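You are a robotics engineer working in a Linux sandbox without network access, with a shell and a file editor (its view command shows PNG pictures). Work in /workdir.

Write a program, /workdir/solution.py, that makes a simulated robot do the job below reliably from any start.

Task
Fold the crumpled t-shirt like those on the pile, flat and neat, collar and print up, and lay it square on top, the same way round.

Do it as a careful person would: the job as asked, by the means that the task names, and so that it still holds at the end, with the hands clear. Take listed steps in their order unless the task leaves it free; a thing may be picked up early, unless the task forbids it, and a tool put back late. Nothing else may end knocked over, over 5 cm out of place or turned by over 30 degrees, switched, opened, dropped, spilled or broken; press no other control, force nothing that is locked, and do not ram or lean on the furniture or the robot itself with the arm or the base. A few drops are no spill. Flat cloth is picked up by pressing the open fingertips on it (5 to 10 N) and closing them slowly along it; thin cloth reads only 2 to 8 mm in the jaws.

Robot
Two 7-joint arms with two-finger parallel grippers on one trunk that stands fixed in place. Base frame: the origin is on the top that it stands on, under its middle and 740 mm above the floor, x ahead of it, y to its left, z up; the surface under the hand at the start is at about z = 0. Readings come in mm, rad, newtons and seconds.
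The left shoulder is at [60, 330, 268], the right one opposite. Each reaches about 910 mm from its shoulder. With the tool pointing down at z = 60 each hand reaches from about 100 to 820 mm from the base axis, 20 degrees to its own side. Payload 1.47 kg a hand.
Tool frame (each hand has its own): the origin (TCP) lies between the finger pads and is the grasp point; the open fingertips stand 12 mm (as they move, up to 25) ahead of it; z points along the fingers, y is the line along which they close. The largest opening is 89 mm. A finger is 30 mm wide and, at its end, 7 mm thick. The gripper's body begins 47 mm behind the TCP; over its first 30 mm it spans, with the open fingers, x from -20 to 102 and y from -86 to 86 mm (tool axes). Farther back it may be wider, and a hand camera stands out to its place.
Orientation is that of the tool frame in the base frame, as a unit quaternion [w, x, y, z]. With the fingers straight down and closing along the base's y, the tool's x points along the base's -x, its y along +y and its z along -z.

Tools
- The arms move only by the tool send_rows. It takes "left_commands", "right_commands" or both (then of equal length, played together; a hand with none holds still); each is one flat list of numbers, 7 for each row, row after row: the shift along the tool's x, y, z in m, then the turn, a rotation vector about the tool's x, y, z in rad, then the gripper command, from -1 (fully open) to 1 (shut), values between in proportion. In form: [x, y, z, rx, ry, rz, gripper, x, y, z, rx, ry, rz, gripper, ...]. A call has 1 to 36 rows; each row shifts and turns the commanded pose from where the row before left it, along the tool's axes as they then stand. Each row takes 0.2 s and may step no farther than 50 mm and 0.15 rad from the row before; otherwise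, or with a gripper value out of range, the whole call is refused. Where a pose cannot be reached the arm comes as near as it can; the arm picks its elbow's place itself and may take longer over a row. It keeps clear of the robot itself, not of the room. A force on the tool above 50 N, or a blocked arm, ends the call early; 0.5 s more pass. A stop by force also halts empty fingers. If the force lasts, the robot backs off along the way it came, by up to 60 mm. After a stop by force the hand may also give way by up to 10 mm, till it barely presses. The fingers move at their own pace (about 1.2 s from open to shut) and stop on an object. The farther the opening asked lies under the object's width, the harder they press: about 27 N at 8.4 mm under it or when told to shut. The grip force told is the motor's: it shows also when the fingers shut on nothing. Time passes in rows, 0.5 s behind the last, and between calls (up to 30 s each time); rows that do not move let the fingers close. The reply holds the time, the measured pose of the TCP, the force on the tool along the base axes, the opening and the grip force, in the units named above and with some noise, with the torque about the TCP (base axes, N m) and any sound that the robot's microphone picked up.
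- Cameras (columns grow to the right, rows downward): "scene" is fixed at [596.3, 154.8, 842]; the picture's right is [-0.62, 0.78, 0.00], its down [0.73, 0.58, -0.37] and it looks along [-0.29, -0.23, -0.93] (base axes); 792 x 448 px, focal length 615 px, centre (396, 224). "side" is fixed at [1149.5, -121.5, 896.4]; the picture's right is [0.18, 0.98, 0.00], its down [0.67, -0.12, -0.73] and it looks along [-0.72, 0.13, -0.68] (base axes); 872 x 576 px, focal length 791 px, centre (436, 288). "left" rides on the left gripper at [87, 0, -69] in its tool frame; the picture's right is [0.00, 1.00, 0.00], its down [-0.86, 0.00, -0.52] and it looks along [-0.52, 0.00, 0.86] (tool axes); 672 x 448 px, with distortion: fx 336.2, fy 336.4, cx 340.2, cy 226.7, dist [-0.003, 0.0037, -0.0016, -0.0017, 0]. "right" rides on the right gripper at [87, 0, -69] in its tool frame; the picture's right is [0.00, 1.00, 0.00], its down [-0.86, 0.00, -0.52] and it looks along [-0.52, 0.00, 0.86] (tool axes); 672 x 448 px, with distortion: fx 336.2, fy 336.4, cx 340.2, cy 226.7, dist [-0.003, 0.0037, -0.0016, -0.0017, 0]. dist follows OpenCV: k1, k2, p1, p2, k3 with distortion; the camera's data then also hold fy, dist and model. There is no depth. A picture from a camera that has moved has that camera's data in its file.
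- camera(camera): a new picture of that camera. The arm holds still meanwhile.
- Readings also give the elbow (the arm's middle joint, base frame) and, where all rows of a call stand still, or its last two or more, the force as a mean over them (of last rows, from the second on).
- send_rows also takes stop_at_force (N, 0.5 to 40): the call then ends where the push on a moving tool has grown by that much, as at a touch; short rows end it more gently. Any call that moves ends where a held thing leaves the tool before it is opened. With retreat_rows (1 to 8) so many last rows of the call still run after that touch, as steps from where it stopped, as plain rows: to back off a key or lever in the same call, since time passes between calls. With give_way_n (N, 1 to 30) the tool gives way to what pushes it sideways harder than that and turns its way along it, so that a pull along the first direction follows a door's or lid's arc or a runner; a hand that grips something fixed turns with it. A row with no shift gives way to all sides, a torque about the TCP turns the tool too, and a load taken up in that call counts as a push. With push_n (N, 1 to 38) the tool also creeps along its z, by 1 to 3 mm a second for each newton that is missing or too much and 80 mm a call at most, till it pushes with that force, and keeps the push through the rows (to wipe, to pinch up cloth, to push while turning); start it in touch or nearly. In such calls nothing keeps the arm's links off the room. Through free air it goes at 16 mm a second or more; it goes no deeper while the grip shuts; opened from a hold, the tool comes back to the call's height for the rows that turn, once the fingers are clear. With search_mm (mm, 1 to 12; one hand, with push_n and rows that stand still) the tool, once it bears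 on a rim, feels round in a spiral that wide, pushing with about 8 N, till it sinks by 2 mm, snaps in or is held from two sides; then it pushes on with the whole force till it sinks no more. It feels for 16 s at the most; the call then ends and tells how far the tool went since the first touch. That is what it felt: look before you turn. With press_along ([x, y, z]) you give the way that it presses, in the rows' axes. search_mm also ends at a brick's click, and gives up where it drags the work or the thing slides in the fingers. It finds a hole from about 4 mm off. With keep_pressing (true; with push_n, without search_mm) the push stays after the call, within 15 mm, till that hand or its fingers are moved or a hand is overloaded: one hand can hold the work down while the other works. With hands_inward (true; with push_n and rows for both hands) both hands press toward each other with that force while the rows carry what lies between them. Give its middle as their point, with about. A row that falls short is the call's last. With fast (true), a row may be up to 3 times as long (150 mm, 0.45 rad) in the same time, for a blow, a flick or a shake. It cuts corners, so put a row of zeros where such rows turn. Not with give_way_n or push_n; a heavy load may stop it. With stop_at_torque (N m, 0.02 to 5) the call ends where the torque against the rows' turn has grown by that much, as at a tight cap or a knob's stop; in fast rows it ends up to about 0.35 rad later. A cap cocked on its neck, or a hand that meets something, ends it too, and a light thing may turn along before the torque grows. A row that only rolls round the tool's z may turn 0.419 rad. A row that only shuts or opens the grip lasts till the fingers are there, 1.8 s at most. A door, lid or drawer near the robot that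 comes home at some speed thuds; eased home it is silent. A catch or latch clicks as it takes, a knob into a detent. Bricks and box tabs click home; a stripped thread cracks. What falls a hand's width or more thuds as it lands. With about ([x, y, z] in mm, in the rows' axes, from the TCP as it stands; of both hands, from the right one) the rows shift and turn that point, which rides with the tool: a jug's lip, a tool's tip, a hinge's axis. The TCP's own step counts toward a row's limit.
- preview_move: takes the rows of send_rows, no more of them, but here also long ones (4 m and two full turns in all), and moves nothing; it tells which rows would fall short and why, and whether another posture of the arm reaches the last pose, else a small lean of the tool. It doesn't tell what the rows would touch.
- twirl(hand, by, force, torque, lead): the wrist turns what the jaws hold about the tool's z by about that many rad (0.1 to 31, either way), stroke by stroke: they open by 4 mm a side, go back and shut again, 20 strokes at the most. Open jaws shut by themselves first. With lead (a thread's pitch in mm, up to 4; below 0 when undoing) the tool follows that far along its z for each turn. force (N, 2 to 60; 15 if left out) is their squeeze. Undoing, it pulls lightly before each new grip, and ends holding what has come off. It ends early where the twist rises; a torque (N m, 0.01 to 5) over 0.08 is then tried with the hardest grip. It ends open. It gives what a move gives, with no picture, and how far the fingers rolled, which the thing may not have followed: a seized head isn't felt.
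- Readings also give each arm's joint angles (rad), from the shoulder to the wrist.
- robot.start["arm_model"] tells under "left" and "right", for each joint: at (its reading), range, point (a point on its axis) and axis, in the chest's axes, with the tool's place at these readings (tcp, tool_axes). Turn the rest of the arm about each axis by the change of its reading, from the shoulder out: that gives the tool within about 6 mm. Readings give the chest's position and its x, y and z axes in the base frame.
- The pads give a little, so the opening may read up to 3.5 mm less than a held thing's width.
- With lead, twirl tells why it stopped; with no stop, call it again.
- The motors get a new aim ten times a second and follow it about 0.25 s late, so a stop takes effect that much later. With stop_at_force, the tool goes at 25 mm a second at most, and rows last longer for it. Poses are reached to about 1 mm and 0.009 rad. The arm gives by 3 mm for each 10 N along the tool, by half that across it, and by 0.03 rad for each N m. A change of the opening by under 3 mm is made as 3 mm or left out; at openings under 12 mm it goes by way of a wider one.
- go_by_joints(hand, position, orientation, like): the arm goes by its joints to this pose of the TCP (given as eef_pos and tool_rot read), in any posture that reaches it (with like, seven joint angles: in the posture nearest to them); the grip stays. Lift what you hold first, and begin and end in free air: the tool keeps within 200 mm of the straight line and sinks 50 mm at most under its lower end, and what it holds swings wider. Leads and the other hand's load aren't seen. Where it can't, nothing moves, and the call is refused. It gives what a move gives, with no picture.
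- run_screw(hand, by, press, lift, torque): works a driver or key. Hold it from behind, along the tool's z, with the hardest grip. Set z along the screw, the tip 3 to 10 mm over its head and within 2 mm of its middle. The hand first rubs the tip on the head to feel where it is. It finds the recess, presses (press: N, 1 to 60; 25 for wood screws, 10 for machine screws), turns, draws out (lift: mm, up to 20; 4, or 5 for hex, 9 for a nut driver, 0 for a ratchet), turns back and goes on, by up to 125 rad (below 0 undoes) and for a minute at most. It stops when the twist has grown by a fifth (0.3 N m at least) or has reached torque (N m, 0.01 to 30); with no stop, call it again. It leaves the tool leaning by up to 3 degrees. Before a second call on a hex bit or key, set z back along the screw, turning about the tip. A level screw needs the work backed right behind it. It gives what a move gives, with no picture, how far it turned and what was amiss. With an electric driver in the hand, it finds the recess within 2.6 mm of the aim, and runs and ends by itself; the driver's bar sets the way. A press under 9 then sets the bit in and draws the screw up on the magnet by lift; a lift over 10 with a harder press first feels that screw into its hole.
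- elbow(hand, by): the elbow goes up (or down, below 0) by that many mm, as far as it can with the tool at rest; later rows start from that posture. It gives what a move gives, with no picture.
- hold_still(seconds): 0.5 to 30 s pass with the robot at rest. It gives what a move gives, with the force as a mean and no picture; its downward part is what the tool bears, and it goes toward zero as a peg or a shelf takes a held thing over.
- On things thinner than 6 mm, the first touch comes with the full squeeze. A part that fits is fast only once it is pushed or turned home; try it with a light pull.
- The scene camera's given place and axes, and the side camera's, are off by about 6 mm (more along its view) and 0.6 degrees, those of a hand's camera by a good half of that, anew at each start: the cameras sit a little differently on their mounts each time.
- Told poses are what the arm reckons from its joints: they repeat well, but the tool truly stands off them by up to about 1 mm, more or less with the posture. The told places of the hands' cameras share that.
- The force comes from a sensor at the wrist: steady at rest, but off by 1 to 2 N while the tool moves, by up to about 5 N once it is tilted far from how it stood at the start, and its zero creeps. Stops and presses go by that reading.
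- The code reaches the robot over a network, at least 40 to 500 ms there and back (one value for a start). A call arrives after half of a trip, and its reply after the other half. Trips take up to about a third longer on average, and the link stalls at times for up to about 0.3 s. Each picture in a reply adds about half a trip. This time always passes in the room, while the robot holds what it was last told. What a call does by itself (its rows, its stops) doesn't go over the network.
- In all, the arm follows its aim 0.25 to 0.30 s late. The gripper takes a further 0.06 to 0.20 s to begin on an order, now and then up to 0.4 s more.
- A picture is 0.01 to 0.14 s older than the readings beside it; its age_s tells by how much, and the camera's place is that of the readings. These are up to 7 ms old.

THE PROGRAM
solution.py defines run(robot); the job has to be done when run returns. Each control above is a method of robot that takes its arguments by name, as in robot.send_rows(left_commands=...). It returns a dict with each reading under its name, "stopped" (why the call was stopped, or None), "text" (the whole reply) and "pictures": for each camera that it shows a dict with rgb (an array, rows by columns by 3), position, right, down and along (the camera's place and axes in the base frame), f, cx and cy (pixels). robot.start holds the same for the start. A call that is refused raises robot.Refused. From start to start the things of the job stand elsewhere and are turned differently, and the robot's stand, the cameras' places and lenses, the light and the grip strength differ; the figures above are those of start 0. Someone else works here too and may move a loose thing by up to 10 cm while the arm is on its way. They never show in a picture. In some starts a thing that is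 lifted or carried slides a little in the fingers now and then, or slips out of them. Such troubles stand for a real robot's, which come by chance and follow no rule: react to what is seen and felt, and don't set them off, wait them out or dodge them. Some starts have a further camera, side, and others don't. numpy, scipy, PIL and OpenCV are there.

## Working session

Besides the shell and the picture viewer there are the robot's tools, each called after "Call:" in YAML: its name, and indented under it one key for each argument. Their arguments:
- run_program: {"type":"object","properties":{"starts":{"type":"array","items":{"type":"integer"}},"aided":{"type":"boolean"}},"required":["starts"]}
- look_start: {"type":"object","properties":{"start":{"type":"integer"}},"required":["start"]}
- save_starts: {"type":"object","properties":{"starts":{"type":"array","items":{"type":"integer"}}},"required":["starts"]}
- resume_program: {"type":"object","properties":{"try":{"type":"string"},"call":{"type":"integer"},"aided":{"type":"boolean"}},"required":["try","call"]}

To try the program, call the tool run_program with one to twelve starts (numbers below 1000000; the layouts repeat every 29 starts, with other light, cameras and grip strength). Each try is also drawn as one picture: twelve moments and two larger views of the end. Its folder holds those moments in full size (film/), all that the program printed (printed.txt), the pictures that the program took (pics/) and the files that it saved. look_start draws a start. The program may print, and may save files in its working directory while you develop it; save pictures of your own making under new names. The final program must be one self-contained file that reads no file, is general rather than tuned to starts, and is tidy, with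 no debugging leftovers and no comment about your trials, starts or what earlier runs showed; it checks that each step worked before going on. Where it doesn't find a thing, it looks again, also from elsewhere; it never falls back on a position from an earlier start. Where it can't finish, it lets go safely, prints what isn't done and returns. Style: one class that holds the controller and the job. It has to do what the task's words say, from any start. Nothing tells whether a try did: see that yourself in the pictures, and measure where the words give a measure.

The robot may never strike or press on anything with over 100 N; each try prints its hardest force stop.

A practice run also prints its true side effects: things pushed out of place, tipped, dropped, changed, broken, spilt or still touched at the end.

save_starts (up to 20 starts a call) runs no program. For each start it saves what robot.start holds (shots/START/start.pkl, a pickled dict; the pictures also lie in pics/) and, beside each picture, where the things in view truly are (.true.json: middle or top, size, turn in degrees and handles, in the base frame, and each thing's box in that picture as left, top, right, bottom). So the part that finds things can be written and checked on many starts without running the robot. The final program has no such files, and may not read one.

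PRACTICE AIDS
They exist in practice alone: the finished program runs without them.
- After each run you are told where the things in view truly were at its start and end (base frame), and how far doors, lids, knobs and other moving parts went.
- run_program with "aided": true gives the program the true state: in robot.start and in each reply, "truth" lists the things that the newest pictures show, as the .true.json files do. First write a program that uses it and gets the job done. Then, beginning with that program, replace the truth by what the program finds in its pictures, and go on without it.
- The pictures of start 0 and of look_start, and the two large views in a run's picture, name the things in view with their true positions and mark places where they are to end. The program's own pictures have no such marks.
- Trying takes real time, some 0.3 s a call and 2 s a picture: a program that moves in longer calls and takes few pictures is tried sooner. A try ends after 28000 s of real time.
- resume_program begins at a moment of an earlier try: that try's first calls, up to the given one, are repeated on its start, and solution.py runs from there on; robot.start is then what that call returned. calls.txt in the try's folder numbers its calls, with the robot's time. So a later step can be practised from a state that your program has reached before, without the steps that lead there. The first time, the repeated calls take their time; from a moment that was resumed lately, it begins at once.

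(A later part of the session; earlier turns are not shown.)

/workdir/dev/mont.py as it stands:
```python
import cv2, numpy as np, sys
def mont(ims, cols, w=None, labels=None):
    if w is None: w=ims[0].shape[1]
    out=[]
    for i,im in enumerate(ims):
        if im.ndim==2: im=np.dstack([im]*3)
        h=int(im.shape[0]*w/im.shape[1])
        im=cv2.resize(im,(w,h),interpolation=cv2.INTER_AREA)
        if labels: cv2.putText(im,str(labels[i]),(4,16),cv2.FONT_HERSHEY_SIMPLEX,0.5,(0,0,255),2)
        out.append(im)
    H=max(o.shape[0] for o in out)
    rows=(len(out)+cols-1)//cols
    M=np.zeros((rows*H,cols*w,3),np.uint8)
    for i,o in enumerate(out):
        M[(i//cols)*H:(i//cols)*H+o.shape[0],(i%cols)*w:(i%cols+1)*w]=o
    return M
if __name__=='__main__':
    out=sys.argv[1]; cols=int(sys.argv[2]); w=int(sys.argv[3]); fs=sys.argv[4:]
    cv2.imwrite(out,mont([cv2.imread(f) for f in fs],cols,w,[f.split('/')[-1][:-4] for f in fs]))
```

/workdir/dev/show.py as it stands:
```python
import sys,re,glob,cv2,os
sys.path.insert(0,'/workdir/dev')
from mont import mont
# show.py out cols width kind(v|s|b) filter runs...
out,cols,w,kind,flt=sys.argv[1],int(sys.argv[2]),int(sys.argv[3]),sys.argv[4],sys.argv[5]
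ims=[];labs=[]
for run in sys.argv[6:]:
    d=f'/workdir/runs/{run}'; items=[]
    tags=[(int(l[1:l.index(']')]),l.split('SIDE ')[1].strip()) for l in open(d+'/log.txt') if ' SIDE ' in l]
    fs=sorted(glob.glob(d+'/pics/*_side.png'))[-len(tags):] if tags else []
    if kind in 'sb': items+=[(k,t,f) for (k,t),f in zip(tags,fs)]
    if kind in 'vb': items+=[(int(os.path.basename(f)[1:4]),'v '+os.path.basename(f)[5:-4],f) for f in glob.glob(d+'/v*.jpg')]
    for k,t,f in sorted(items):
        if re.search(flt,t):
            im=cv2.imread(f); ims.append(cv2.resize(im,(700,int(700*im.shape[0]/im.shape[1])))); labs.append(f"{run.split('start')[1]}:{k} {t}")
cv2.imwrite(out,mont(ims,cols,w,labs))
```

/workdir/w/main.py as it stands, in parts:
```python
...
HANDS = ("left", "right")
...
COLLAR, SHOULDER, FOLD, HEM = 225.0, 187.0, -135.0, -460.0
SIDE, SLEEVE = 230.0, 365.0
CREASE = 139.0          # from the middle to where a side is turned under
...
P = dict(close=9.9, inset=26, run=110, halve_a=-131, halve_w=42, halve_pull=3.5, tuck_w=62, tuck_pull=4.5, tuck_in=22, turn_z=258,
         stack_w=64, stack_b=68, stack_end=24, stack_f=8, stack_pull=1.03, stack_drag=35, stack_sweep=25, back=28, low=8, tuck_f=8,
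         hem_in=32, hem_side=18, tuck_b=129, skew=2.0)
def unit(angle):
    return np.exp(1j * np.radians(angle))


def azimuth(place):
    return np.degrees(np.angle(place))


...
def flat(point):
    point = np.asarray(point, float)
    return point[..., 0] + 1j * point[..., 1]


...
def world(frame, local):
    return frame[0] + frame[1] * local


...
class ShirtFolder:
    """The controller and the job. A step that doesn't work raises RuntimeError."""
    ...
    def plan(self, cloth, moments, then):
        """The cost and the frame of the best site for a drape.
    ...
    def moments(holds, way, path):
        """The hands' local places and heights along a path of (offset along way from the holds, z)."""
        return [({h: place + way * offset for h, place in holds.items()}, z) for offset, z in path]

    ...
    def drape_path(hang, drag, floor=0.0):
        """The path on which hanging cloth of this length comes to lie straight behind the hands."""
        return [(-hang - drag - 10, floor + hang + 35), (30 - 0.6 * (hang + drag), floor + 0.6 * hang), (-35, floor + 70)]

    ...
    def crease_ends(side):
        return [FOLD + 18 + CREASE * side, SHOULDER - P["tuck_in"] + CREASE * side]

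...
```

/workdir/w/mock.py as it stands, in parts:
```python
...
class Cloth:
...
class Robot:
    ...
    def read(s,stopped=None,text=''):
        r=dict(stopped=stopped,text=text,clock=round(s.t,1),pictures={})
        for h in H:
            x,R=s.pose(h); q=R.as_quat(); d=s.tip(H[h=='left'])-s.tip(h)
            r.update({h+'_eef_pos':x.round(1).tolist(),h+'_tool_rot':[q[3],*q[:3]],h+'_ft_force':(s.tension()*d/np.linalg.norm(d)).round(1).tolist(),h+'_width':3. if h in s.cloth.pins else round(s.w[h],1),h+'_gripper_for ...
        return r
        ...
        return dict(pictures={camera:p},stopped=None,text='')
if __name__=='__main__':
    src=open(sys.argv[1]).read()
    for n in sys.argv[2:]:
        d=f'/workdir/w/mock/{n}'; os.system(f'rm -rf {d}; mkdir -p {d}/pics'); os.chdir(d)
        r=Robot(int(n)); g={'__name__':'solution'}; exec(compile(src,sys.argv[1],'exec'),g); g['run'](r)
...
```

View /workdir/start0/pics/000_side.png

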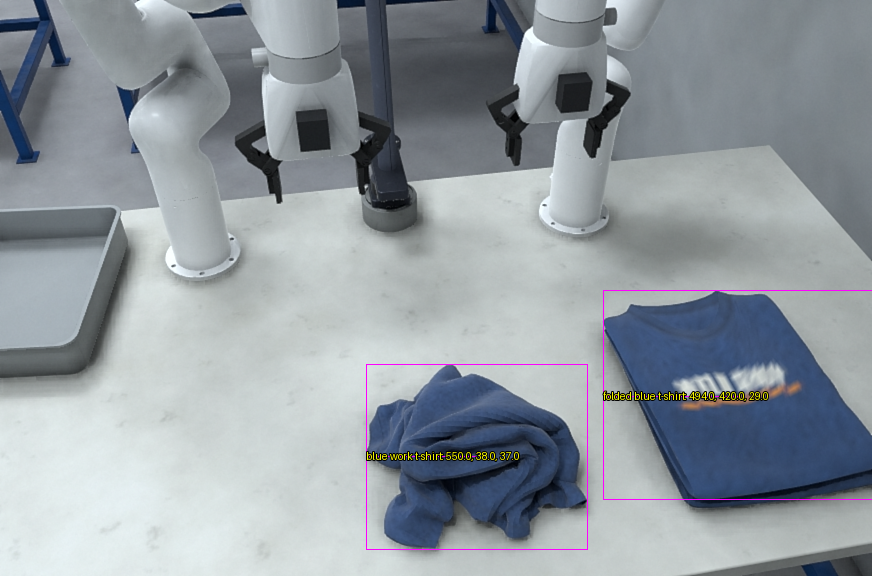

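```bash
cd /workdir; ls -d */ | head -50; ls tries 2>/dev/null | tail -15; cat /tmp/l.py; cat /tmp/h.py; cat dev/stk.py
```

```text
dev/
pics/
runs/
shots/
start0/
w/
import re,sys
L=open(f'/workdir/runs/{sys.argv[1]}/log.txt').read().split('\n'); a,b=int(sys.argv[2]),int(sys.argv[3]); q=len(sys.argv)>4
for l in L:
    m=re.match(r'\[(\d+)\] t=(\d+) w=(\d+) (.*)',l)
    if not m or not a<=int(m[1])<=b: continue
    s=m[4].strip()
    if s.startswith('variant'): continue
    if s.startswith('truth'): s=s[:s.index('{')]
    if not q: s=re.sub(r' q=\[.*?\]','',s); s=re.sub(r' F=\[.*?\]','',s)
    print(m[1],'t',m[2],s[:330 if q else 190].replace(', ',','))
import glob,re,json,sys,numpy as np
N=['H0','H1','S2','S3','N']
for f in sorted(glob.glob(f'runs/{sys.argv[1]}_*/log.txt'),key=lambda f:int(f.split('start')[1].split('/')[0])):
    if len(sys.argv)>2 and f.split('start')[1].split('/')[0] not in sys.argv[2:]: continue
    L=open(f).read().split('\n'); print(f); tips={}; w={}; T=None; stage=''
    for i,l in enumerate(L):
        m=re.findall(r'\|(\w) \[(-?\d+), (-?\d+), (-?\d+).*?\] w=([\d.]+)',l)
        for h,x,y,z,ww in m: tips[h]=np.array([int(x),int(y),int(z)]); w[h]=float(ww)
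        if ' truth ' in l:
            c=json.loads(l[l.index('[['):l.index(']]')+2]); n=json.loads(l[l.index(']]')+3:l.index('{')]); T=np.array(c+[n])
        def near(p,flat=False):
            d=np.linalg.norm((T-p)[:,:2 if flat else 3],axis=1); k=np.argsort(d); return f'{N[k[0]]}:{d[k[0]]:.0f}/{N[k[1]]}:{d[k[1]]:.0f}'
        head=l.split(' w=')[0]
        if '=====' in l: stage=l.split()[-1]
        if 'PINCH' in l and stage not in ('halve','tuck','stack'):
            print('  ',head,'pinch',*[f"{h} {x},{y} {near(np.array([int(x),int(y),0]))}" for h,x,y in re.findall(r"'(\w)': \((-?\d+), (-?\d+)\)",l.split('}')[0])])
        if 'SIDE' in l and 'hang' in l and stage not in ('halve','tuck','stack'): print('  ',head,'  HANG',*[f'{h} {near(tips[h])} w={w[h]}' for h in 'lr'],'span %.0f'%np.linalg.norm(tips['l']-tips['r']),'z',*T[:,2])
        if 'FAILED' in l and 'FAILED' not in ''.join(L[i-3:i]) or '====' in l and 'lay_out' not in l and 'survey' not in l: print('  ',l[:110])
        if 'PRINTS' in l and stage in ('lay_out','change_hands'): print('  ',head,l[l.index('PRINTS'):][:100])
import cv2,glob,numpy as np,sys,json,os
sys.path.insert(0,'/workdir/dev')
from mont import mont
# stk.py run tags(comma) cols width starts : crops of side snaps around the shirt
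run,want,cols,w=sys.argv[1],sys.argv[2].split(','),int(sys.argv[3]),int(sys.argv[4])
ims=[];labs=[]
for s in sys.argv[5:]:
    d=f'/workdir/runs/{run}_start{s}'
    tags=[(int(l[1:l.index(']')]),l.split('SIDE ')[1].strip()) for l in open(d+'/log.txt') if ' SIDE ' in l]
    fs=sorted(glob.glob(d+'/pics/*_side.png'))[-len(tags):] if tags else []
    for (k,t),f in zip(tags,fs):
        if t in want:
            im=cv2.imread(f); b,g,r=cv2.split(im.astype(float)); m=((b>1.35*r)&(b>50)&(b<190)).astype('uint8')
            m=cv2.morphologyEx(m,cv2.MORPH_OPEN,np.ones((21,21))); ys,xs=np.nonzero(m)
            if not len(ys): continue
            cy,cx=(ys.min()+ys.max())//2,(xs.min()+xs.max())//2; R=int(max(np.ptp(ys),np.ptp(xs))/2+35)
            c=cv2.copyMakeBorder(im,600,600,600,600,0)[cy+600-R:cy+600+R,cx+600-R:cx+600+R]
            c=np.clip((cv2.resize(c,(w,w),interpolation=cv2.INTER_CUBIC)/255.)**0.7*255,0,255).astype('uint8'); ims.append(c); labs.append(f'{s}:{k} {t}')
cv2.imwrite('/tmp/a.png',mont(ims,cols,w,labs))
```

```bash
cd /workdir; for s in 0 3 4 5 8 10 12 14 17 21 23; do echo "== $s"; awk '/===== tuck/,/===== inspect/' runs/018_start$s/log.txt | grep -E "PLAN|SQUARED|SIZE|PINCH" | cut -d' ' -f4- | cut -c1-200; done; python3 /tmp/l.py 018_start5 60 100 | head -70
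```

```text
== 0
   SQUARED [[(401, -73), '23.5deg'], -121.3]
   PLAN [0.3, [(384, -48), '-130.0deg']]
   PLAN [0.6, [(366, -96), '110.0deg']]
   PLAN [0.2, [(348, -42), '-124.0deg']]
   PLAN [1.1, [(432, -84), '138.0deg']]
PINCH {'l': (510, 115), 'r': (255, 4)} [23.5, {'l': (215, 35), 'r': (310, -226)}] {'opening': 62, 'force': 8, 'thickness': 12}
   SQUARED [[(375, -105), '107.9deg'], -125.7]
PINCH {'l': (480, -178), 'r': (350, -219)} [197.9, {'l': (642, 504), 'r': (647, 368)}] {'opening': 64, 'force': 8, 'thickness': 22}
SIZE [-125.7, 218.0, 129.9, 138.8]
== 3
   SQUARED [[(344, 40), '-19.9deg'], -133.3]
   PLAN [1.2, [(420, 42), '-144.0deg']]
   PLAN [0.3, [(324, 24), '120.0deg']]
   PLAN [0.6, [(312, 30), '-112.0deg']]
   PLAN [0.5, [(378, 36), '126.0deg']]
PINCH {'l': (280, 200), 'r': (543, 105)} [-19.9, {'l': (570, 31), 'r': (344, -133)}] {'opening': 62, 'force': 8, 'thickness': 12}
   SQUARED [[(417, 54), '-147.8deg'], -136.8]
PINCH {'l': (471, 180), 'r': (543, 65)} [-57.8, {'l': (837, 259), 'r': (720, 190)}] {'opening': 64, 'force': 8, 'thickness': 22}
SIZE [-136.8, 211.0, 130.5, 139.9]
== 4
   SQUARED [[(343, 18), '-33.6deg'], -129.2]
   PLAN [4.2, [(384, 24), '-126.0deg']]
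   PLAN [1.8, [(306, -6), '116.0deg']]
   PLAN [1.7, [(300, 30), '-112.0deg']]
   PLAN [4.2, [(390, 18), '136.0deg']]
PINCH {'l': (322, 187), 'r': (554, 33)} [-33.6, {'l': (528, 57), 'r': (364, -168)}] {'opening': 62, 'force': 8, 'thickness': 12}
   SQUARED [[(387, 35), '-127.9deg'], -135.1]
PINCH {'l': (379, 182), 'r': (512, 79)} [-37.9, {'l': (784, 332), 'r': (682, 199)}] {'opening': 64, 'force': 8, 'thickness': 22}
SIZE [-135.1, 221.0, 130.7, 142.6]
== 5
   SQUARED [[(326, -38), '18.4deg'], -131.0]
   PLAN [4.8, [(378, -60), '-134.0deg']]
   PLAN [3.7, [(300, -42), '114.0deg']]
   PLAN [1.7, [(324, -42), '-128.0deg']]
   PLAN [9.5, [(396, -72), '134.0deg']]
PINCH {'l': (525, -108), 'r': (259, -196)} [18.4, {'l': (350, 116), 'r': (544, -86)}] {'opening': 62, 'force': 8, 'thickness': 12}
   SQUARED [[(397, -73), '136.3deg'], -135.2]
PINCH {'l': (513, -113), 'r': (419, -211)} [226.3, {'l': (746, 182), 'r': (646, 90)}] {'opening': 64, 'force': 8, 'thickness': 22}
SIZE [-135.2, 215.0, 139.4, 123.5]
== 8
   SQUARED [[(334, -34), '20.1deg'], -141.9]
   PLAN [2.7, [(378, -42), '-138.0deg']]
   PLAN [1.0, [(306, -18), '114.0deg']]
   PLAN [1.0, [(312, -30), '-122.0deg']]
   PLAN [4.0, [(378, -30), '122.0deg']]
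PINCH {'l': (432, 139), 'r': (174, 44)} [20.1, {'l': (156, 80), 'r': (268, -171)}] {'opening': 62, 'force': 8, 'thickness': 12}
   SQUARED [[(314, -18), '109.2deg'], -146.0]
PINCH {'l': (425, -109), 'r': (296, -153)} [199.2, {'l': (775, 190), 'r': (663, 113)}] {'opening': 64, 'force': 8, 'thickness': 22}
SIZE [-146.0, 211.0, 130.6, 137.1]
== 10
   SQUARED [[(337, 56), '-19.6deg'], -142.8]
   PLAN [22.6, [(366, 30), '-126.0deg']]
   PLAN [6.9, [(312, 36), '126.0deg']]
   PLAN [7.6, [(288, 24), '-112.0deg']]
   PLAN [16.0, [(372, 36), '138.0deg']]
PINCH {'l': (176, -24), 'r': (442, -118)} [-19.6, {'l': (245, 176), 'r': (139, -86)}] {'opening': 62, 'force': 8, 'thickness': 12}
   SQUARED [[(291, 15), '-111.3deg'], -144.6]
PINCH {'l': (283, 148), 'r': (410, 99)} [-21.3, {'l': (737, 292), 'r': (678, 169)}] {'opening': 64, 'force': 8, 'thickness': 22}
SIZE [-144.6, 217.0, 146.1, 134.1]
== 12
   SQUARED [[(346, 136), '-17.5deg'], -149.8]
   PLAN [15.0, [(384, 120), '-130.0deg']]
   PLAN [5.2, [(312, 72), '130.0deg']]
   PLAN [3.9, [(354, 156), '-134.0deg']]
   PLAN [6.4, [(354, 114), '140.0deg']]
PINCH {'l': (182, 52), 'r': (444, -31)} [-17.5, {'l': (376, 318), 'r': (185, 120)}] {'opening': 62, 'force': 8, 'thickness': 12}
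   SQUARED [[(359, 148), '-133.8deg'], -153.3]
PINCH {'l': (412, 276), 'r': (511, 182)} [-43.8, {'l': (722, 465), 'r': (654, 347)}] {'opening': 64, 'force': 8, 'thickness': 22}
SIZE [-153.3, 205.0, 149.0, 131.3]
== 14
   SQUARED [[(357, -38), '19.5deg'], -141.4]
   PLAN [0.5, [(378, -30), '-126.0deg']]
   PLAN [0.6, [(312, -30), '112.0deg']]
   PLAN [0.3, [(324, -24), '-120.0deg']]
   PLAN [0.9, [(426, -54), '134.0deg']]
PINCH {'l': (551, -106), 'r': (284, -201)} [19.5, {'l': (385, 129), 'r': (582, -75)}] {'opening': 62, 'force': 8, 'thickness': 12}
   SQUARED [[(419, -69), '141.1deg'], -146.1]
PINCH {'l': (572, -73), 'r': (467, -204)} [231.1, {'l': (835, 258), 'r': (714, 141)}] {'opening': 64, 'force': 8, 'thickness': 22}
SIZE [-146.1, 213.0, 127.3, 136.4]
== 17
   SQUARED [[(359, -92), '19.7deg'], -124.1]
   PLAN [1.1, [(414, -102), '-162.0deg']]
   PLAN [2.4, [(372, -84), '150.0deg']]
   PLAN [3.4, [(324, -24), '-120.0deg']]
   PLAN [9.2, [(402, -36), '148.0deg']]
PINCH {'l': (480, 88), 'r': (215, -7)} [19.7, {'l': (172, -81), 'r': (415, -221)}] {'opening': 62, 'force': 8, 'thickness': 12}
   SQUARED [[(384, -79), '146.1deg'], -127.9]
PINCH {'l': (509, -80), 'r': (433, -192)} [236.1, {'l': (636, 417), 'r': (653, 282)}] {'opening': 64, 'force': 8, 'thickness': 22}
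SIZE [-127.9, 215.0, 133.5, 134.6]
== 21
   SQUARED [[(332, -113), '17.8deg'], -132.4]
   PLAN [4.9, [(372, -96), '-132.0deg']]
   PLAN [3.1, [(366, -126), '142.0deg']]
   PLAN [4.8, [(354, -72), '-132.0deg']]
   PLAN [13.3, [(396, -72), '136.0deg']]
PINCH {'l': (451, 60), 'r': (184, -25)} [17.8, {'l': (175, -100), 'r': (396, -273)}] {'opening': 62, 'force': 8, 'thickness': 12}
   SQUARED [[(370, -110), '143.4deg'], -135.9]
PINCH {'l': (505, -116), 'r': (424, -225)} [233.4, {'l': (772, 174), 'r': (697, 60)}] {'opening': 64, 'force': 8, 'thickness': 22}
SIZE [-135.9, 218.0, 135.7, 143.7]
== 23
   SQUARED [[(396, -67), '24.1deg'], -131.8]
   PLAN [0.3, [(378, -42), '-128.0deg']]
   PLAN [0.5, [(420, -84), '146.0deg']]
   PLAN [0.1, [(336, -30), '-122.0deg']]
   PLAN [1.0, [(420, -90), '136.0deg']]
PINCH {'l': (494, 118), 'r': (239, 4)} [24.1, {'l': (229, -72), 'r': (460, -228)}] {'opening': 62, 'force': 8, 'thickness': 12}
   SQUARED [[(424, -62), '145.2deg'], -135.3]
PINCH {'l': (563, -58), 'r': (467, -196)} [235.2, {'l': (641, 469), 'r': (610, 304)}] {'opening': 64, 'force': 8, 'thickness': 22}
SIZE [-135.3, 211.0, 132.0, 130.5]
60 t 154 truth [[442,234,52],[582,-189,68],[640,-231,145],[525,260,150]] [552,46,48] 
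60 t 154 SIDE halve hang
61 t 158 send  |l [137,122,18,-70,16,16] w=4.0 |r [285,-295,15,-70,-11,2] w=3.6
62 t 159 send  |l [137,122,18,-70,16,15] w=34.0 |r [285,-295,15,-70,-11,2] w=33.5
63 t 161 send  |l [112,113,110,-70,9,9] w=34.0 |r [261,-304,107,-70,-9,1] w=33.5
63 t 161 ===== tuck
64 t 164 send  |l [265,167,435,-39,24,-19] w=88.8 |r [292,-213,435,27,23,12] w=88.4
65 t 164 truth [[427,227,29],[554,-210,2],[487,-316,-43],[355,169,18]] [514,32,3] 
66 t 164 truth [[427,227,29],[554,-210,2],[487,-316,-43],[355,169,18]] [514,32,3] 
66 t 164 PRINTS [[(624,222),'132.2deg']]
66 t 164 FIND_PILE True
66 t 164 PRINTS [[(326,-38),'21.1deg']]
66 t 164 BORDER [131.0,'-2.6deg',1.2]
66 t 164 SQUARED [[(326,-38),'18.4deg'],-131.0]
66 t 164 PLAN [4.8,[(378,-60),'-134.0deg']]
66 t 164 PLAN [3.7,[(300,-42),'114.0deg']]
66 t 164 PLAN [1.7,[(324,-42),'-128.0deg']]
66 t 164 PLAN [9.5,[(396,-72),'134.0deg']]
66 t 164 PINCH {'l': (525,-108),'r': (259,-196)} [18.4,{'l': (350,116),'r': (544,-86)}] {'opening': 62,'force': 8,'thickness': 12}
67 t 170 send  |l [524,-108,22,-161,0,0] w=62.0 |r [260,-198,25,18,-14,-5] w=62.4
68 t 175 send  |l [526,-110,6,-161,0,-1] w=7.2 |r [260,-198,26,18,-14,-5] w=62.4
69 t 180 send  |l [526,-110,6,-161,0,-1] w=7.2 |r [261,-197,8,18,-14,-5] w=5.6
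70 t 182 send  |l [503,-43,194,-161,0,0] w=6.8 |r [237,-131,197,18,0,0] w=4.8
71 t 184 send stopped in row 1 (right hand): the force on the tool changed by as muc |l [510,-42,193,-162,-1,0] w=6.8 |r [228,-134,196,18,0,0] w=4.8
71 t 184 STRETCH 296.1
72 t 190 send  |l [334,110,501,-46,0,0] w=6.8 |r [536,-101,500,134,13,6] w=4.4
73 t 190 truth [[342,125,153],[346,123,399],[413,69,300],[382,-5,45]] [307,127,386] 
73 t 190 SIDE tuck hang
74 t 196 send  |l [349,115,27,-45,-20,-20] w=6.8 |r [545,-83,26,134,-20,-19] w=4.4
75 t 196 truth [[231,18,2],[279,59,2],[280,-59,10],[392,-22,1]] [247,60,3] 
75 t 196 SIDE tuck laid
76 t 197 send  |l [349,115,27,-45,-20,-20] w=33.5 |r [545,-83,26,134,-20,-19] w=34.4
77 t 199 send  |l [367,132,119,-45,-12,-12] w=33.5 |r [563,-66,119,135,-12,-11] w=34.4
77 t 199 ===== stack
78 t 203 send  |l [303,150,436,-37,25,-18] w=88.8 |r [303,-237,435,21,27,11] w=88.8
79 t 203 truth [[231,18,2],[278,58,2],[280,-59,10],[392,-22,1]] [245,58,2] 
80 t 203 truth [[231,18,2],[278,58,2],[280,-59,10],[392,-22,1]] [245,58,2] 
80 t 203 PRINTS [[(625,221),'132.2deg']]
80 t 203 FIND_PILE True
80 t 203 PRINTS [[(397,-73),'136.6deg']]
80 t 203 BORDER [135.2,'-0.3deg',4.2]
80 t 203 SQUARED [[(397,-73),'136.3deg'],-135.2]
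80 t 203 BORDER [139.4,'1.7deg',4.0]
80 t 203 BORDER [123.5,'-3.5deg',1.4]
81 t 206 send  |l [499,267,434,-8,31,-4] w=88.8 |r [303,-237,435,21,27,11] w=88.8
82 t 206 truth [[231,18,2],[278,58,2],[280,-59,10],[392,-22,1]] [245,58,2] 
82 t 206 PRINTS [[(627,224),'132.3deg']]
82 t 206 FIND_PILE True
82 t 206 PINCH {'l': (513,-113),'r': (419,-211)} [226.3,{'l': (746,182),'r': (646,90)}] {'opening': 64,'force': 8,'thickness': 22}
83 t 210 send  |l [514,-114,38,46,-10,-11] w=64.0 |r [420,-213,34,46,7,7] w=64.0
84 t 216 send  |l [516,-117,12,47,-10,-11] w=7.2 |r [420,-213,34,46,7,7] w=64.0
85 t 221 send  |l [516,-117,12,47,-10,-11] w=7.2 |r [422,-211,14,46,7,7] w=7.2
86 t 224 send  |l [443,-47,195,46,-6,-5] w=6.8 |r [348,-142,196,46,18,18] w=6.8
87 t 228 send  |l [484,473,401,44,-5,-5] w=6.8 |r [383,379,401,43,26,35] w=6.8
88 t 228 truth [[458,364,112],[505,457,104],[550,452,122],[410,327,123]] [456,394,114] 
88 t 228 SIDE stack hang
88 t 228 GAP 17
89 t 232 send  |l [748,182,61,43,6,9] w=6.4 |r [647,90,75,42,-1,37] w=6.8
90 t 232 truth [[498,305,41],[573,397,41],[606,385,41],[482,218,40]] [502,347,49] 
90 t 232 SIDE stack laid
91 t 234 send  |l [748,182,60,43,6,9] w=33.5 |r [647,90,75,42,-1,37] w=33.5
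91 t 234 GAP 17
92 t 236 send  |l [800,195,153,43,19,3] w=33.5 |r [629,40,167,42,0,22] w=33.5
92 t 236 SIZE [-135.2,215.0,139.4,123.5]
92 t 236 ===== inspect
93 t 239 send  |l [501,391,434,8,31,4] w=88.8 |r [523,40,436,39,24,20] w=88.8
94 t 239 truth [[498,305,41],[573,397,41],[606,385,41],[482,218,40]] [502,347,49] 
95 t 239 truth [[498,305,41],[573,397,41],[606,385,41],[482,218,40]] [502,347,49] 
96 t 239 truth [[498,305,41],[573,397,41],[606,385,41],[482,218,40]] [502,347,49] 
96 t 239 SIDE inspect end
```

```bash
cd /workdir; for s in 0 3 4 5 8 10 12 14 17 21 23; do echo "== $s"; awk '/===== tuck/,/===== inspect/' runs/018_start$s/log.txt | grep -E "PRINTS|BORDER|PINCH|STRETCH|send|=====" | sed -e 's/ q=\[[^]]*\]//g' -e 's/ F=\[[^]]*\]//g' | cut -d' ' -f4- | tr -s ' ' | awk '/===== stack/{st=1} /PINCH/{if(st)exit} {print}' | grep -v "w=88" | cut -c1-150 | sed -e 's/, /,/g' | tr '\n' ';' | sed -e 's/send //g' -e 's/PRINTS/\nPR/g' -e 's/BORDER/B/g' -e 's/stopped in row[^|]*//g'; echo; done; python3 dev/show.py /tmp/a.png 4 480 v stack 018_start0 018_start14 018_start8 018_start17
```

```text
== 0
===== tuck; 
PR [[(538,425),'-177.7deg']]; 
PR [[(401,-73),'23.6deg']]; B [121.3,'-0.1deg',1.9];PINCH {'l': (510,115),'r': (255,4)} [23.5,{'l': (215,35),'r': (310,-226)}] {'opening': 62,'force': 8,'thickness': 12}; |l [512,113,22,-157,0,0] w=62.1 |r [255,5,22,23,0,0] w=61.6; |l [514,113,5,-157,1,0] w=6.4 |r [257,7,6,24,0,0] w=7.2; |l [541,48,196,-157,0,0] w=6.4 |r [284,-60,196,24,0,0] w=6.7; |l [546,50,194,-157,-1,0] w=6.4 |r [276,-62,197,24,0,0] w=6.7; STRETCH 292.6; |l [229,45,501,-70,0,0] w=6.4 |r [329,-225,500,111,0,0] w=6.7; |l [213,34,26,-70,26,9] w=6.1 |r [311,-227,18,111,-1,-2] w=6.4; |l [213,35,27,-70,26,9] w=33.9 |r [310,-227,17,111,-1,-2] w=33.6; |l [191,26,119,-70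,16,6] w=33.9 |r [287,-236,109,111,-1,-1] w=33.6;===== stack; 
PR [[(538,424),'-177.6deg']]; 
PR [[(375,-105),'108.3deg']]; B [125.7,'-0.4deg',4.7]; B [129.9,'0.2deg',2.1]; B [138.8,'-0.5deg',2.1]; 
PR [[(537,427),'-177.8deg']];
== 3
===== tuck; 
PR []; 
PR [[(344,40),'-19.1deg']]; B [133.3,'-0.8deg',1.3];PINCH {'l': (280,200),'r': (543,105)} [-19.9,{'l': (570,31),'r': (344,-133)}] {'opening': 62,'force': 8,'thickness': 12}; |l [279,200,24,-20,-8,3] w=62.1 |r [544,104,23,160,0,0] w=62.1; |l [279,200,7,-20,-7,3] w=8.0 |r [545,106,6,160,0,0] w=8.0; |l [254,135,197,-20,0,0] w=7.7 |r [520,39,194,160,0,0] w=7.1; |l [246,138,199,-20,0,0] w=7.7 |r [524,38,195,160,-1,0] w=7.1; STRETCH 295.7; |l [565,48,498,-144,19,-11] w=7.1 |r [327,-122,500,36,1,0] w=6.8; |l [571,33,26,-144,-10,20] w=6.8 |r [343,-133,27,36,-17,23] w=6.8; |l [571,32,26,-144,-10,19] w=34.0 |r [342,-132,27,36,-17,23] w=34.0; |l [585,12,117,-144,-6,11] w=34.0 |r [357,-153,120,36,-10,14] w=34.0;===== stack; 
PR []; 
PR [[(417,54),'-143.6deg']]; B [136.8,'-4.2deg',3.8]; B [130.5,'3.9deg',1.4]; B [139.9,'-0.0deg',3.9]; 
PR [[(719,317),'120.5deg']];
== 4
===== tuck; 
PR [[(633,325),'142.3deg']]; 
PR [[(343,18),'-33.3deg']]; B [129.2,'-0.3deg',1.5];PINCH {'l': (322,187),'r': (554,33)} [-33.6,{'l': (528,57),'r': (364,-168)}] {'opening': 62,'force': 8,'thickness': 12}; |l [321,187,22,-33,0,0] w=61.6 |r [554,33,22,-34,0,0] w=62.0; |l [324,186,6,-33,0,0] w=7.5 |r [556,35,6,-33,0,0] w=6.4; |l [283,129,196,-33,0,0] w=7.5 |r [514,-25,194,-33,0,0] w=6.0; |l [274,134,198,-33,0,0] w=7.5 |r [523,-29,195,-33,0,0] w=6.0; STRETCH 297.5; |l [519,72,498,-126,12,-7] w=6.8 |r [344,-164,500,-125,1,0] w=6.0; |l [532,57,28,-125,-22,16] w=6.8 |r [364,-170,28,-124,-23,16] w=6.0; |l [532,57,28,-125,-22,16] w=33.5 |r [364,-170,27,-124,-23,16] w=34.1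; |l [552,42,120,-126,-13,10] w=33.5 |r [384,-184,119,-125,-14,10] w=34.1;===== stack; 
PR [[(635,326),'142.3deg']]; 
PR [[(387,35),'-126.4deg']]; B [135.1,'-1.5deg',1.7]; B [130.7,'2.9deg',0.8]; B [142.6,'1.8deg',2.3]; 
PR [[(639,330),'142.2deg']];
== 5
===== tuck; 
PR [[(624,222),'132.2deg']]; 
PR [[(326,-38),'21.1deg']]; B [131.0,'-2.6deg',1.2];PINCH {'l': (525,-108),'r': (259,-196)} [18.4,{'l': (350,116),'r': (544,-86)}] {'opening': 62,'force': 8,'thickness': 12}; |l [524,-108,22,-161,0,0] w=62.0 |r [260,-198,25,18,-14,-5] w=62.4; |l [526,-110,6,-161,0,-1] w=7.2 |r [260,-198,26,18,-14,-5] w=62.4; |l [526,-110,6,-161,0,-1] w=7.2 |r [261,-197,8,18,-14,-5] w=5.6; |l [503,-43,194,-161,0,0] w=6.8 |r [237,-131,197,18,0,0] w=4.8; |l [510,-42,193,-162,-1,0] w=6.8 |r [228,-134,196,18,0,0] w=4.8; STRETCH 296.1; |l [334,110,501,-46,0,0] w=6.8 |r [536,-101,500,134,13,6] w=4.4; |l [349,115,27,-45,-20,-20] w=6.8 |r [545,-83,26,134,-20,-19] w=4.4; |l [349,115,27,-45,-20,-20] w=33.5 |r [545,-83,26,134,-20,-19] w=34.4; |l [367,132,119,-45,-12,-12] w=33.5 |r [563,-66,119,135,-12,-11] w=34.4;===== stack; 
PR [[(625,221),'132.2deg']]; 
PR [[(397,-73),'136.6deg']]; B [135.2,'-0.3deg',4.2]; B [139.4,'1.7deg',4.0]; B [123.5,'-3.5deg',1.4]; 
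PR [[(627,224),'132.3deg']];
== 8
===== tuck; 
PR [[(645,248),'124.5deg']]; 
PR [[(334,-34),'23.9deg']]; B [141.9,'-3.9deg',1.6];PINCH {'l': (432,139),'r': (174,44)} [20.1,{'l': (156,80),'r': (268,-171)}] {'opening': 62,'force': 8,'thickness': 12}; |l [431,140,21,-160,0,0] w=61.9 |r [172,43,21,20,0,0] w=61.6; |l [432,138,5,-160,0,0] w=7.2 |r [173,45,6,20,0,0] w=7.2; |l [455,73,197,-160,0,0] w=6.8 |r [197,-23,198,20,0,0] w=6.8; |l [463,75,196,-160,0,0] w=6.8 |r [188,-26,197,20,0,0] w=6.8; STRETCH 293.6; |l [168,93,500,-66,0,0] w=6.8 |r [285,-169,501,114,0,0] w=6.8; |l [154,80,28,-66,25,11] w=6.8 |r [268,-172,20,114,1,-7] w=6.8; |l [154,80,27,-66,25,11] w=33.5 |r [268,-172,19,114,1,-7] w=33.5; |l [130,70,120,-66,15,7] w=33.5 |r [244,-182,111,114,0,-5] w=33.5;===== stack; 
PR [[(646,248),'124.5deg']]; 
PR [[(314,-18),'115.9deg']]; B [146.0,'-6.7deg',2.7]; B [130.6,'4.9deg',1.6]; B [137.1,'1.5deg',5.8]; 
PR [[(652,244),'124.5deg']];
== 10
===== tuck; 
PR [[(602,287),'154.1deg']]; 
PR [[(337,56),'-17.0deg']]; B [142.8,'-2.6deg',2.9];PINCH {'l': (176,-24),'r': (442,-118)} [-19.6,{'l': (245,176),'r': (139,-86)}] {'opening': 62,'force': 8,'thickness': 12}; |l [175,-24,22,-20,0,0] w=61.6 |r [441,-117,21,161,0,0] w=61.9; |l [177,-26,6,-20,0,0] w=7.3 |r [443,-116,5,161,0,0] w=7.6; |l [199,41,197,-19,0,0] w=7.3 |r [465,-51,196,161,0,0] w=6.7; |l [189,45,198,-19,0,0] w=7.3 |r [474,-53,195,161,-1,0] w=6.7; STRETCH 301.4; |l [264,176,500,-112,0,0] w=6.7 |r [150,-99,499,68,1,0] w=6.4; |l [247,176,21,-112,0,11] w=6.4 |r [137,-86,27,68,26,-10] w=6.4; |l [247,176,21,-112,0,11] w=34.4 |r [137,-87,27,68,26,-10] w=33.6; |l [223,185,23,-112,-4,15] w=34.4 |r [126,-82,29,68,26,-10] w=33.6; |l [224,186,113,-112,-1,7] w=34.4 |r [113,-77,118,68,16,-6] w=33.6;===== stack; 
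PR [[(602,287),'154.0deg']]; 
PR [[(291,15),'-109.9deg']]; B [144.6,'-1.4deg',1.6]; B [146.1,'-2.2deg',1.2]; B [134.1,'-0.1deg',2.3]; 
PR [[(605,287),'154.1deg']];
== 12
===== tuck; 
PR [[(594,467),'150.5deg']]; 
PR [[(346,136),'-16.7deg']]; B [149.8,'-0.7deg',1.0];PINCH {'l': (182,52),'r': (444,-31)} [-17.5,{'l': (376,318),'r': (185,120)}] {'opening': 62,'force': 8,'thickness': 12}; |l [183,53,22,-17,0,0] w=62.1 |r [444,-29,23,162,0,0] w=62.1; |l [183,50,6,-17,0,0] w=8.1 |r [445,-27,6,163,0,1] w=7.1; |l [204,118,197,-17,0,0] w=7.1 |r [465,39,195,162,0,0] w=6.9; |l [195,120,198,-17,0,0] w=7.1 |r [471,38,196,163,-1,0] w=6.9; STRETCH 288.1; |l [391,308,502,-135,0,0] w=6.9 |r [193,104,499,45,2,5] w=6.9; |l [375,318,23,-134,8,-13] w=6.9 |r [185,121,24,45,14,-14] w=6.9; |l [375,318,23,-134,8,-13] w=33.6 |r [185,120,24,45,14,-14] w=33.6; |l [357,335,115,-135,5,-8] w=33.6 |r [166,138,115,45,9,-8] w=33.6;===== stack; 
PR []; 
PR [[(359,148),'-133.3deg']]; B [153.3,'-0.5deg',3.1]; B [149.0,'-2.9deg',1.1]; B [131.3,'-0.0deg',3.3]; 
PR [[(592,471),'150.4deg']];
== 14
===== tuck; 
PR [[(687,276),'133.9deg']]; 
PR [[(357,-38),'21.1deg']]; B [141.4,'-1.6deg',1.6];PINCH {'l': (551,-106),'r': (284,-201)} [19.5,{'l': (385,129),'r': (582,-75)}] {'opening': 62,'force': 8,'thickness': 12}; |l [552,-108,22,-160,0,0] w=62.0 |r [284,-200,24,20,-7,-3] w=61.6; |l [554,-110,6,-160,1,-1] w=7.6 |r [283,-200,7,19,-7,-2] w=7.6; |l [531,-43,194,-161,-1,0] w=7.1 |r [259,-135,196,20,0,0] w=6.9; |l [537,-43,195,-161,-1,0] w=7.1 |r [250,-138,195,20,0,0] w=6.9; STRETCH 302.1; |l [365,121,500,-45,1,0] w=6.9 |r [574,-91,499,135,19,8] w=6.0; |l [384,128,27,-45,-20,-20] w=6.4 |r [585,-74,26,135,-15,-17] w=6.0; |l [384,128,28,-45,-20,-20] w=34.4 |r [585,-74,26,135,-15,-17] w=34.0; |l [401,146,120,-45,-12,-12] w=34.4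 |r [603,-57,118,135,-9,-10] w=34.0;===== stack; 
PR [[(688,276),'134.1deg']]; 
PR [[(419,-69),'137.3deg']]; B [146.1,'3.9deg',4.0]; B [127.3,'-3.6deg',2.6]; B [136.4,'-6.2deg',2.5]; 
PR [[(691,279),'134.1deg']];
== 17
===== tuck; 
PR [[(536,331),'-172.8deg']]; 
PR [[(359,-92),'21.8deg']]; B [124.1,'-2.1deg',1.2];PINCH {'l': (480,88),'r': (215,-7)} [19.7,{'l': (172,-81),'r': (415,-221)}] {'opening': 62,'force': 8,'thickness': 12}; |l [479,89,21,-161,0,0] w=62.0 |r [214,-7,21,20,0,0] w=62.0; |l [481,88,5,-161,0,0] w=6.8 |r [215,-6,5,20,0,0] w=5.2; |l [503,23,195,-160,0,0] w=6.8 |r [237,-73,198,20,0,0] w=4.8; |l [508,25,194,-161,0,0] w=6.8 |r [230,-75,196,20,0,0] w=4.8; STRETCH 295.2; |l [177,-64,500,-30,0,0] w=6.4 |r [430,-208,500,150,0,0] w=4.8; |l [171,-81,24,-30,10,17] w=6.4 |r [416,-222,23,150,10,17] w=4.8; |l [172,-81,24,-30,10,17] w=33.6 |r [416,-221,23,150,10,17] w=34.0; |l [158,-103,116,-31,6,10] w=33.6 |r [403,-244,115,150,6,10] w=34.0;===== stack; 
PR [[(535,332),'-172.8deg']]; 
PR [[(384,-79),'151.1deg']]; B [127.9,'-5.0deg',3.3]; B [133.5,'4.7deg',1.5]; B [134.6,'0.2deg',4.9]; 
PR [[(538,335),'-172.8deg']];
== 21
===== tuck; 
PR [[(632,174),'146.8deg']]; 
PR [[(332,-113),'17.9deg']]; B [132.4,'-0.1deg',1.2];PINCH {'l': (451,60),'r': (184,-25)} [17.8,{'l': (175,-100),'r': (396,-273)}] {'opening': 62,'force': 8,'thickness': 12}; |l [451,60,22,-162,0,0] w=62.6 |r [183,-24,23,18,0,0] w=61.9; |l [452,58,5,-162,0,0] w=7.1 |r [184,-22,5,18,0,0] w=6.5; |l [472,-7,196,-162,0,0] w=7.1 |r [204,-90,196,18,0,0] w=5.4; |l [478,-7,194,-162,-1,0] w=7.1 |r [197,-92,197,18,0,0] w=5.1; STRETCH 293.3; |l [181,-84,499,-37,1,-2] w=6.8 |r [411,-261,500,143,0,0] w=5.1; |l [175,-102,24,-37,12,15] w=6.8 |r [399,-274,25,143,12,16] w=5.1; |l [175,-101,24,-37,12,15] w=33.7 |r [399,-274,25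,142,12,15] w=34.3; |l [160,-121,117,-38,7,9] w=33.7 |r [384,-294,117,142,7,9] w=34.3;===== stack; 
PR [[(633,174),'146.9deg']]; 
PR [[(370,-110),'144.5deg']]; B [135.9,'-1.1deg',2.3]; B [135.7,'-0.3deg',1.2]; B [143.7,'0.8deg',1.1]; 
PR [[(638,175),'146.9deg']];
== 23
===== tuck; 
PR [[(520,401),'169.4deg']]; 
PR [[(396,-67),'23.6deg']]; B [131.8,'0.5deg',1.6];PINCH {'l': (494,118),'r': (239,4)} [24.1,{'l': (229,-72),'r': (460,-228)}] {'opening': 62,'force': 8,'thickness': 12}; |l [495,116,21,-156,0,0] w=61.9 |r [239,6,23,24,0,0] w=61.6; |l [497,115,6,-156,0,0] w=7.2 |r [241,8,5,24,0,0] w=5.2; |l [524,52,195,-156,0,0] w=6.8 |r [269,-58,198,24,0,0] w=5.2; |l [531,54,195,-156,0,0] w=6.8 |r [261,-61,196,24,0,0] w=4.9; STRETCH 294.2; |l [235,-56,501,-33,0,0] w=6.8 |r [474,-217,500,147,1,0] w=4.3; |l [226,-71,27,-33,15,23] w=6.8 |r [457,-227,27,147,15,23] w=4.3; |l [226,-71,27,-33,15,23] w=33.7 |r [458,-227,27,147,15,23] w=34.4; |l [212,-92,119,-33,9,14] w=33.7 |r [444,-248,120,147,9,14] w=34.4;===== stack; 
PR [[(520,401),'169.2deg']]; 
PR [[(424,-62),'148.0deg']]; B [135.3,'-2.7deg',1.9]; B [132.0,'2.5deg',1.7]; B [130.5,'2.2deg',1.0]; 
PR [[(518,408),'169.2deg']];
```

```bash
cd /workdir; cat dev/show.py; ls runs/018_start14
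```

```text
import sys,re,glob,cv2,os
sys.path.insert(0,'/workdir/dev')
from mont import mont
# show.py out cols width kind(v|s|b) filter runs...
out,cols,w,kind,flt=sys.argv[1],int(sys.argv[2]),int(sys.argv[3]),sys.argv[4],sys.argv[5]
ims=[];labs=[]
for run in sys.argv[6:]:
    d=f'/workdir/runs/{run}'; items=[]
    tags=[(int(l[1:l.index(']')]),l.split('SIDE ')[1].strip()) for l in open(d+'/log.txt') if ' SIDE ' in l]
    fs=sorted(glob.glob(d+'/pics/*_side.png'))[-len(tags):] if tags else []
    if kind in 'sb': items+=[(k,t,f) for (k,t),f in zip(tags,fs)]
    if kind in 'vb': items+=[(int(os.path.basename(f)[1:4]),'v '+os.path.basename(f)[5:-4],f) for f in glob.glob(d+'/v*.jpg')]
    for k,t,f in sorted(items):
        if re.search(flt,t):
            im=cv2.imread(f); ims.append(cv2.resize(im,(700,int(700*im.shape[0]/im.shape[1])))); labs.append(f"{run.split('start')[1]}:{k} {t}")
cv2.imwrite(out,mont(ims,cols,w,labs))
calls.txt
film
film.png
log.txt
pics
plans.pkl
printed.txt
solution.py
v004_survey.jpg
v007_take_lobe.jpg
v014_take_lowest.jpg
v026_take_sleeve.jpg
v039_take_hem.jpg
v048_lay_out.jpg
v054_halve.jpg
v066_tuck.jpg
v079_stack.jpg
v081_stack.jpg
v093_inspect.jpg
```

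```bash
cd /workdir/w; cp main.py main_v4.py; cat > /tmp/pl.py <<'P'
import sys,os,numpy as np,pickle
os.chdir('/workdir/w')
src=open('mock.py').read(); exec(src[:src.index("if __name__")])
Cloth.step=lambda *a:None
Robot.render=lambda s,c:{}
exec(open('main_v4.py').read())
sys.path.insert(0,'/workdir/dev')
from mont import mont
def px(p): return int(round((750-p.imag)/3)),int(round((1000-p.real)/3))
ims=[];labs=[]
OUTL=np.array([FOLD+230j,-60+230j,-80+288j,50+365j,165+200j,187+143j,225+72j,205]); OUTL=np.r_[OUTL,OUTL[::-1].conj(),OUTL[0]]
for n in map(int,sys.argv[1:]):
    r=Robot(n); x=ShirtFolder(r); L=r.L
    d=unit(L['yaw']+90); home=(complex(*L['pile'])-41*d,d); v=complex(*r.v); x.brink=(v*L['edge'],v)
    shifts=1j*np.arange(0,400,10.); reach=abs(world(home,shifts+complex(FOLD+18,-CREASE-25))-flat(x.shoulder['right']))
    sh=shifts[np.argmax(reach<885)]; x.pile=(world(home,sh),d)
    out=[]
    for side in (1j,-1j):
        best=None
        for hs in (1,-1):
            holds={'left':FOLD+21+220j*hs,'right':FOLD+21-220j*hs}
            path=x.drape_path(COLLAR-FOLD-21,30)
            cloth=[(SHOULDER+CREASE*side,1),(40+CREASE*side,1),(FOLD+CREASE*side,1),(FOLD+SIDE*side,.2),(50+300*side,.02),(COLLAR,.1),(40,.3),(FOLD,.3),(FOLD-SIDE*side,.05),(FOLD-CREASE*side,.1),(SHOULDER-CREASE*side,.03),(50-300*side,.005)]
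            c,fr=x.plan(cloth,x.moments(holds,-1,path+[(0,20)]),[dict(zip(HANDS,x.crease_ends(side)[::-1]))])
            out.append((round(c),round(azimuth(fr[1]))))
            if hs==1: best=(c,fr,holds,path)
        c,fr,holds,path=best
        im=np.full((400,500,3),255,np.uint8)
        def line(P,c):
            for a,b in zip(P[:-1],P[1:]): cv2.line(im,px(a),px(b),c,1)
        B=40+np.array([180+140j,180-140j,-180-140j,-180+140j,180+140j])
        line(world(home,B),(160,220,160)); line(world(x.pile,B),(0,120,0)); line(world(x.brink,np.array([-1500j,1500j])),(0,160,160)); line(world(fr,OUTL),(200,80,0))
        for p,rr in ((0j,45),(60+330j,63),(60-330j,63)): cv2.circle(im,px(p),rr//3,(0,0,0),1)
        for h,col,e in zip(HANDS,((0,0,255),(255,0,255)),x.crease_ends(side)[::-1]):
            line([world(fr,holds[h]-path[0][0]),world(fr,holds[h])],col); cv2.drawMarker(im,px(world(fr,e)),col,cv2.MARKER_TILTED_CROSS,8)
        ims.append(im); labs.append(f'{n} {side.imag:+.0f} c={c:.0f}')
    print(n,'shift',sh.imag,'edge',L['edge'],out)
cv2.imwrite('/tmp/a.png',mont(ims,6,330,labs))
P
OMP_NUM_THREADS=1 python3 /tmp/pl.py 0 1 2 3 7 10 12 13 17 18 20 22; OMP_NUM_THREADS=1; cp /tmp/a.png /tmp/b.png; python3 /tmp/pl.py 4 5 6 8 9 11 14 15 16 19 21 23 24 25 26 27 28
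```

```text
0 shift 270.0 edge 744.0 [(10, 32), (17, 146), (14, 24), (85, 164)]
1 shift 80.0 edge 350.0 [(314, 12), (111, 178), (147, -6), (422, 166)]
2 shift 270.0 edge 602.0 [(16, 12), (21, 144), (16, 24), (95, 144)]
3 shift 180.0 edge 552.0 [(10, 20), (9, 146), (5, 20), (52, 158)]
7 shift 140.0 edge 396.0 [(211, 20), (119, 136), (111, -16), (358, 156)]
10 shift 150.0 edge 450.0 [(159, 14), (74, 132), (61, 26), (326, 150)]
12 shift 260.0 edge 398.0 [(236, 18), (131, 172), (102, -14), (350, 160)]
13 shift 210.0 edge 710.0 [(3, 10), (15, 150), (3, 24), (17, 156)]
17 shift 180.0 edge 746.0 [(10, 32), (17, 148), (14, 24), (87, 164)]
18 shift 0.0 edge 446.0 [(3, 34), (20, 148), (16, 38), (30, 166)]
20 shift 0.0 edge 394.0 [(284, 20), (133, 172), (104, -16), (377, 160)]
22 shift 230.0 edge 448.0 [(146, 16), (69, 132), (59, 26), (291, 148)]
4 shift 170.0 edge 494.0 [(62, 18), (37, 150), (22, 26), (148, 154)]
5 shift 80.0 edge 546.0 [(20, 18), (18, 142), (12, 24), (86, 150)]
6 shift 140.0 edge 450.0 [(89, 22), (47, 136), (47, 28), (205, 152)]
8 shift 100.0 edge 550.0 [(10, 20), (11, 144), (8, 24), (63, 154)]
9 shift 310.0 edge 546.0 [(47, 12), (36, 138), (28, 24), (193, 144)]
11 shift 280.0 edge 448.0 [(120, 18), (66, 134), (54, 26), (235, 150)]
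14 shift 170.0 edge 598.0 [(7, 16), (8, 146), (6, 24), (43, 148)]
15 shift 200.0 edge 500.0 [(39, 20), (28, 144), (16, 26), (120, 152)]
16 shift 250.0 edge 500.0 [(53, 18), (29, 136), (19, 26), (149, 146)]
19 shift 0.0 edge 446.0 [(114, 20), (65, 162), (54, 26), (195, 162)]
21 shift 80.0 edge 598.0 [(12, 14), (18, 144), (13, 24), (79, 144)]
23 shift 200.0 edge 752.0 [(5, 8), (12, 146), (4, 24), (21, 160)]
24 shift 90.0 edge 596.0 [(8, 16), (15, 144), (9, 24), (60, 146)]
25 shift 140.0 edge 758.0 [(6, 34), (19, 154), (7, 24), (44, 162)]
26 shift 110.0 edge 746.0 [(4, 8), (10, 146), (4, 24), (14, 160)]
27 shift 330.0 edge 548.0 [(62, 40), (49, 138), (30, 24), (213, 144)]
28 shift 140.0 edge 596.0 [(6, 16), (8, 148), (5, 24), (40, 148)]
```

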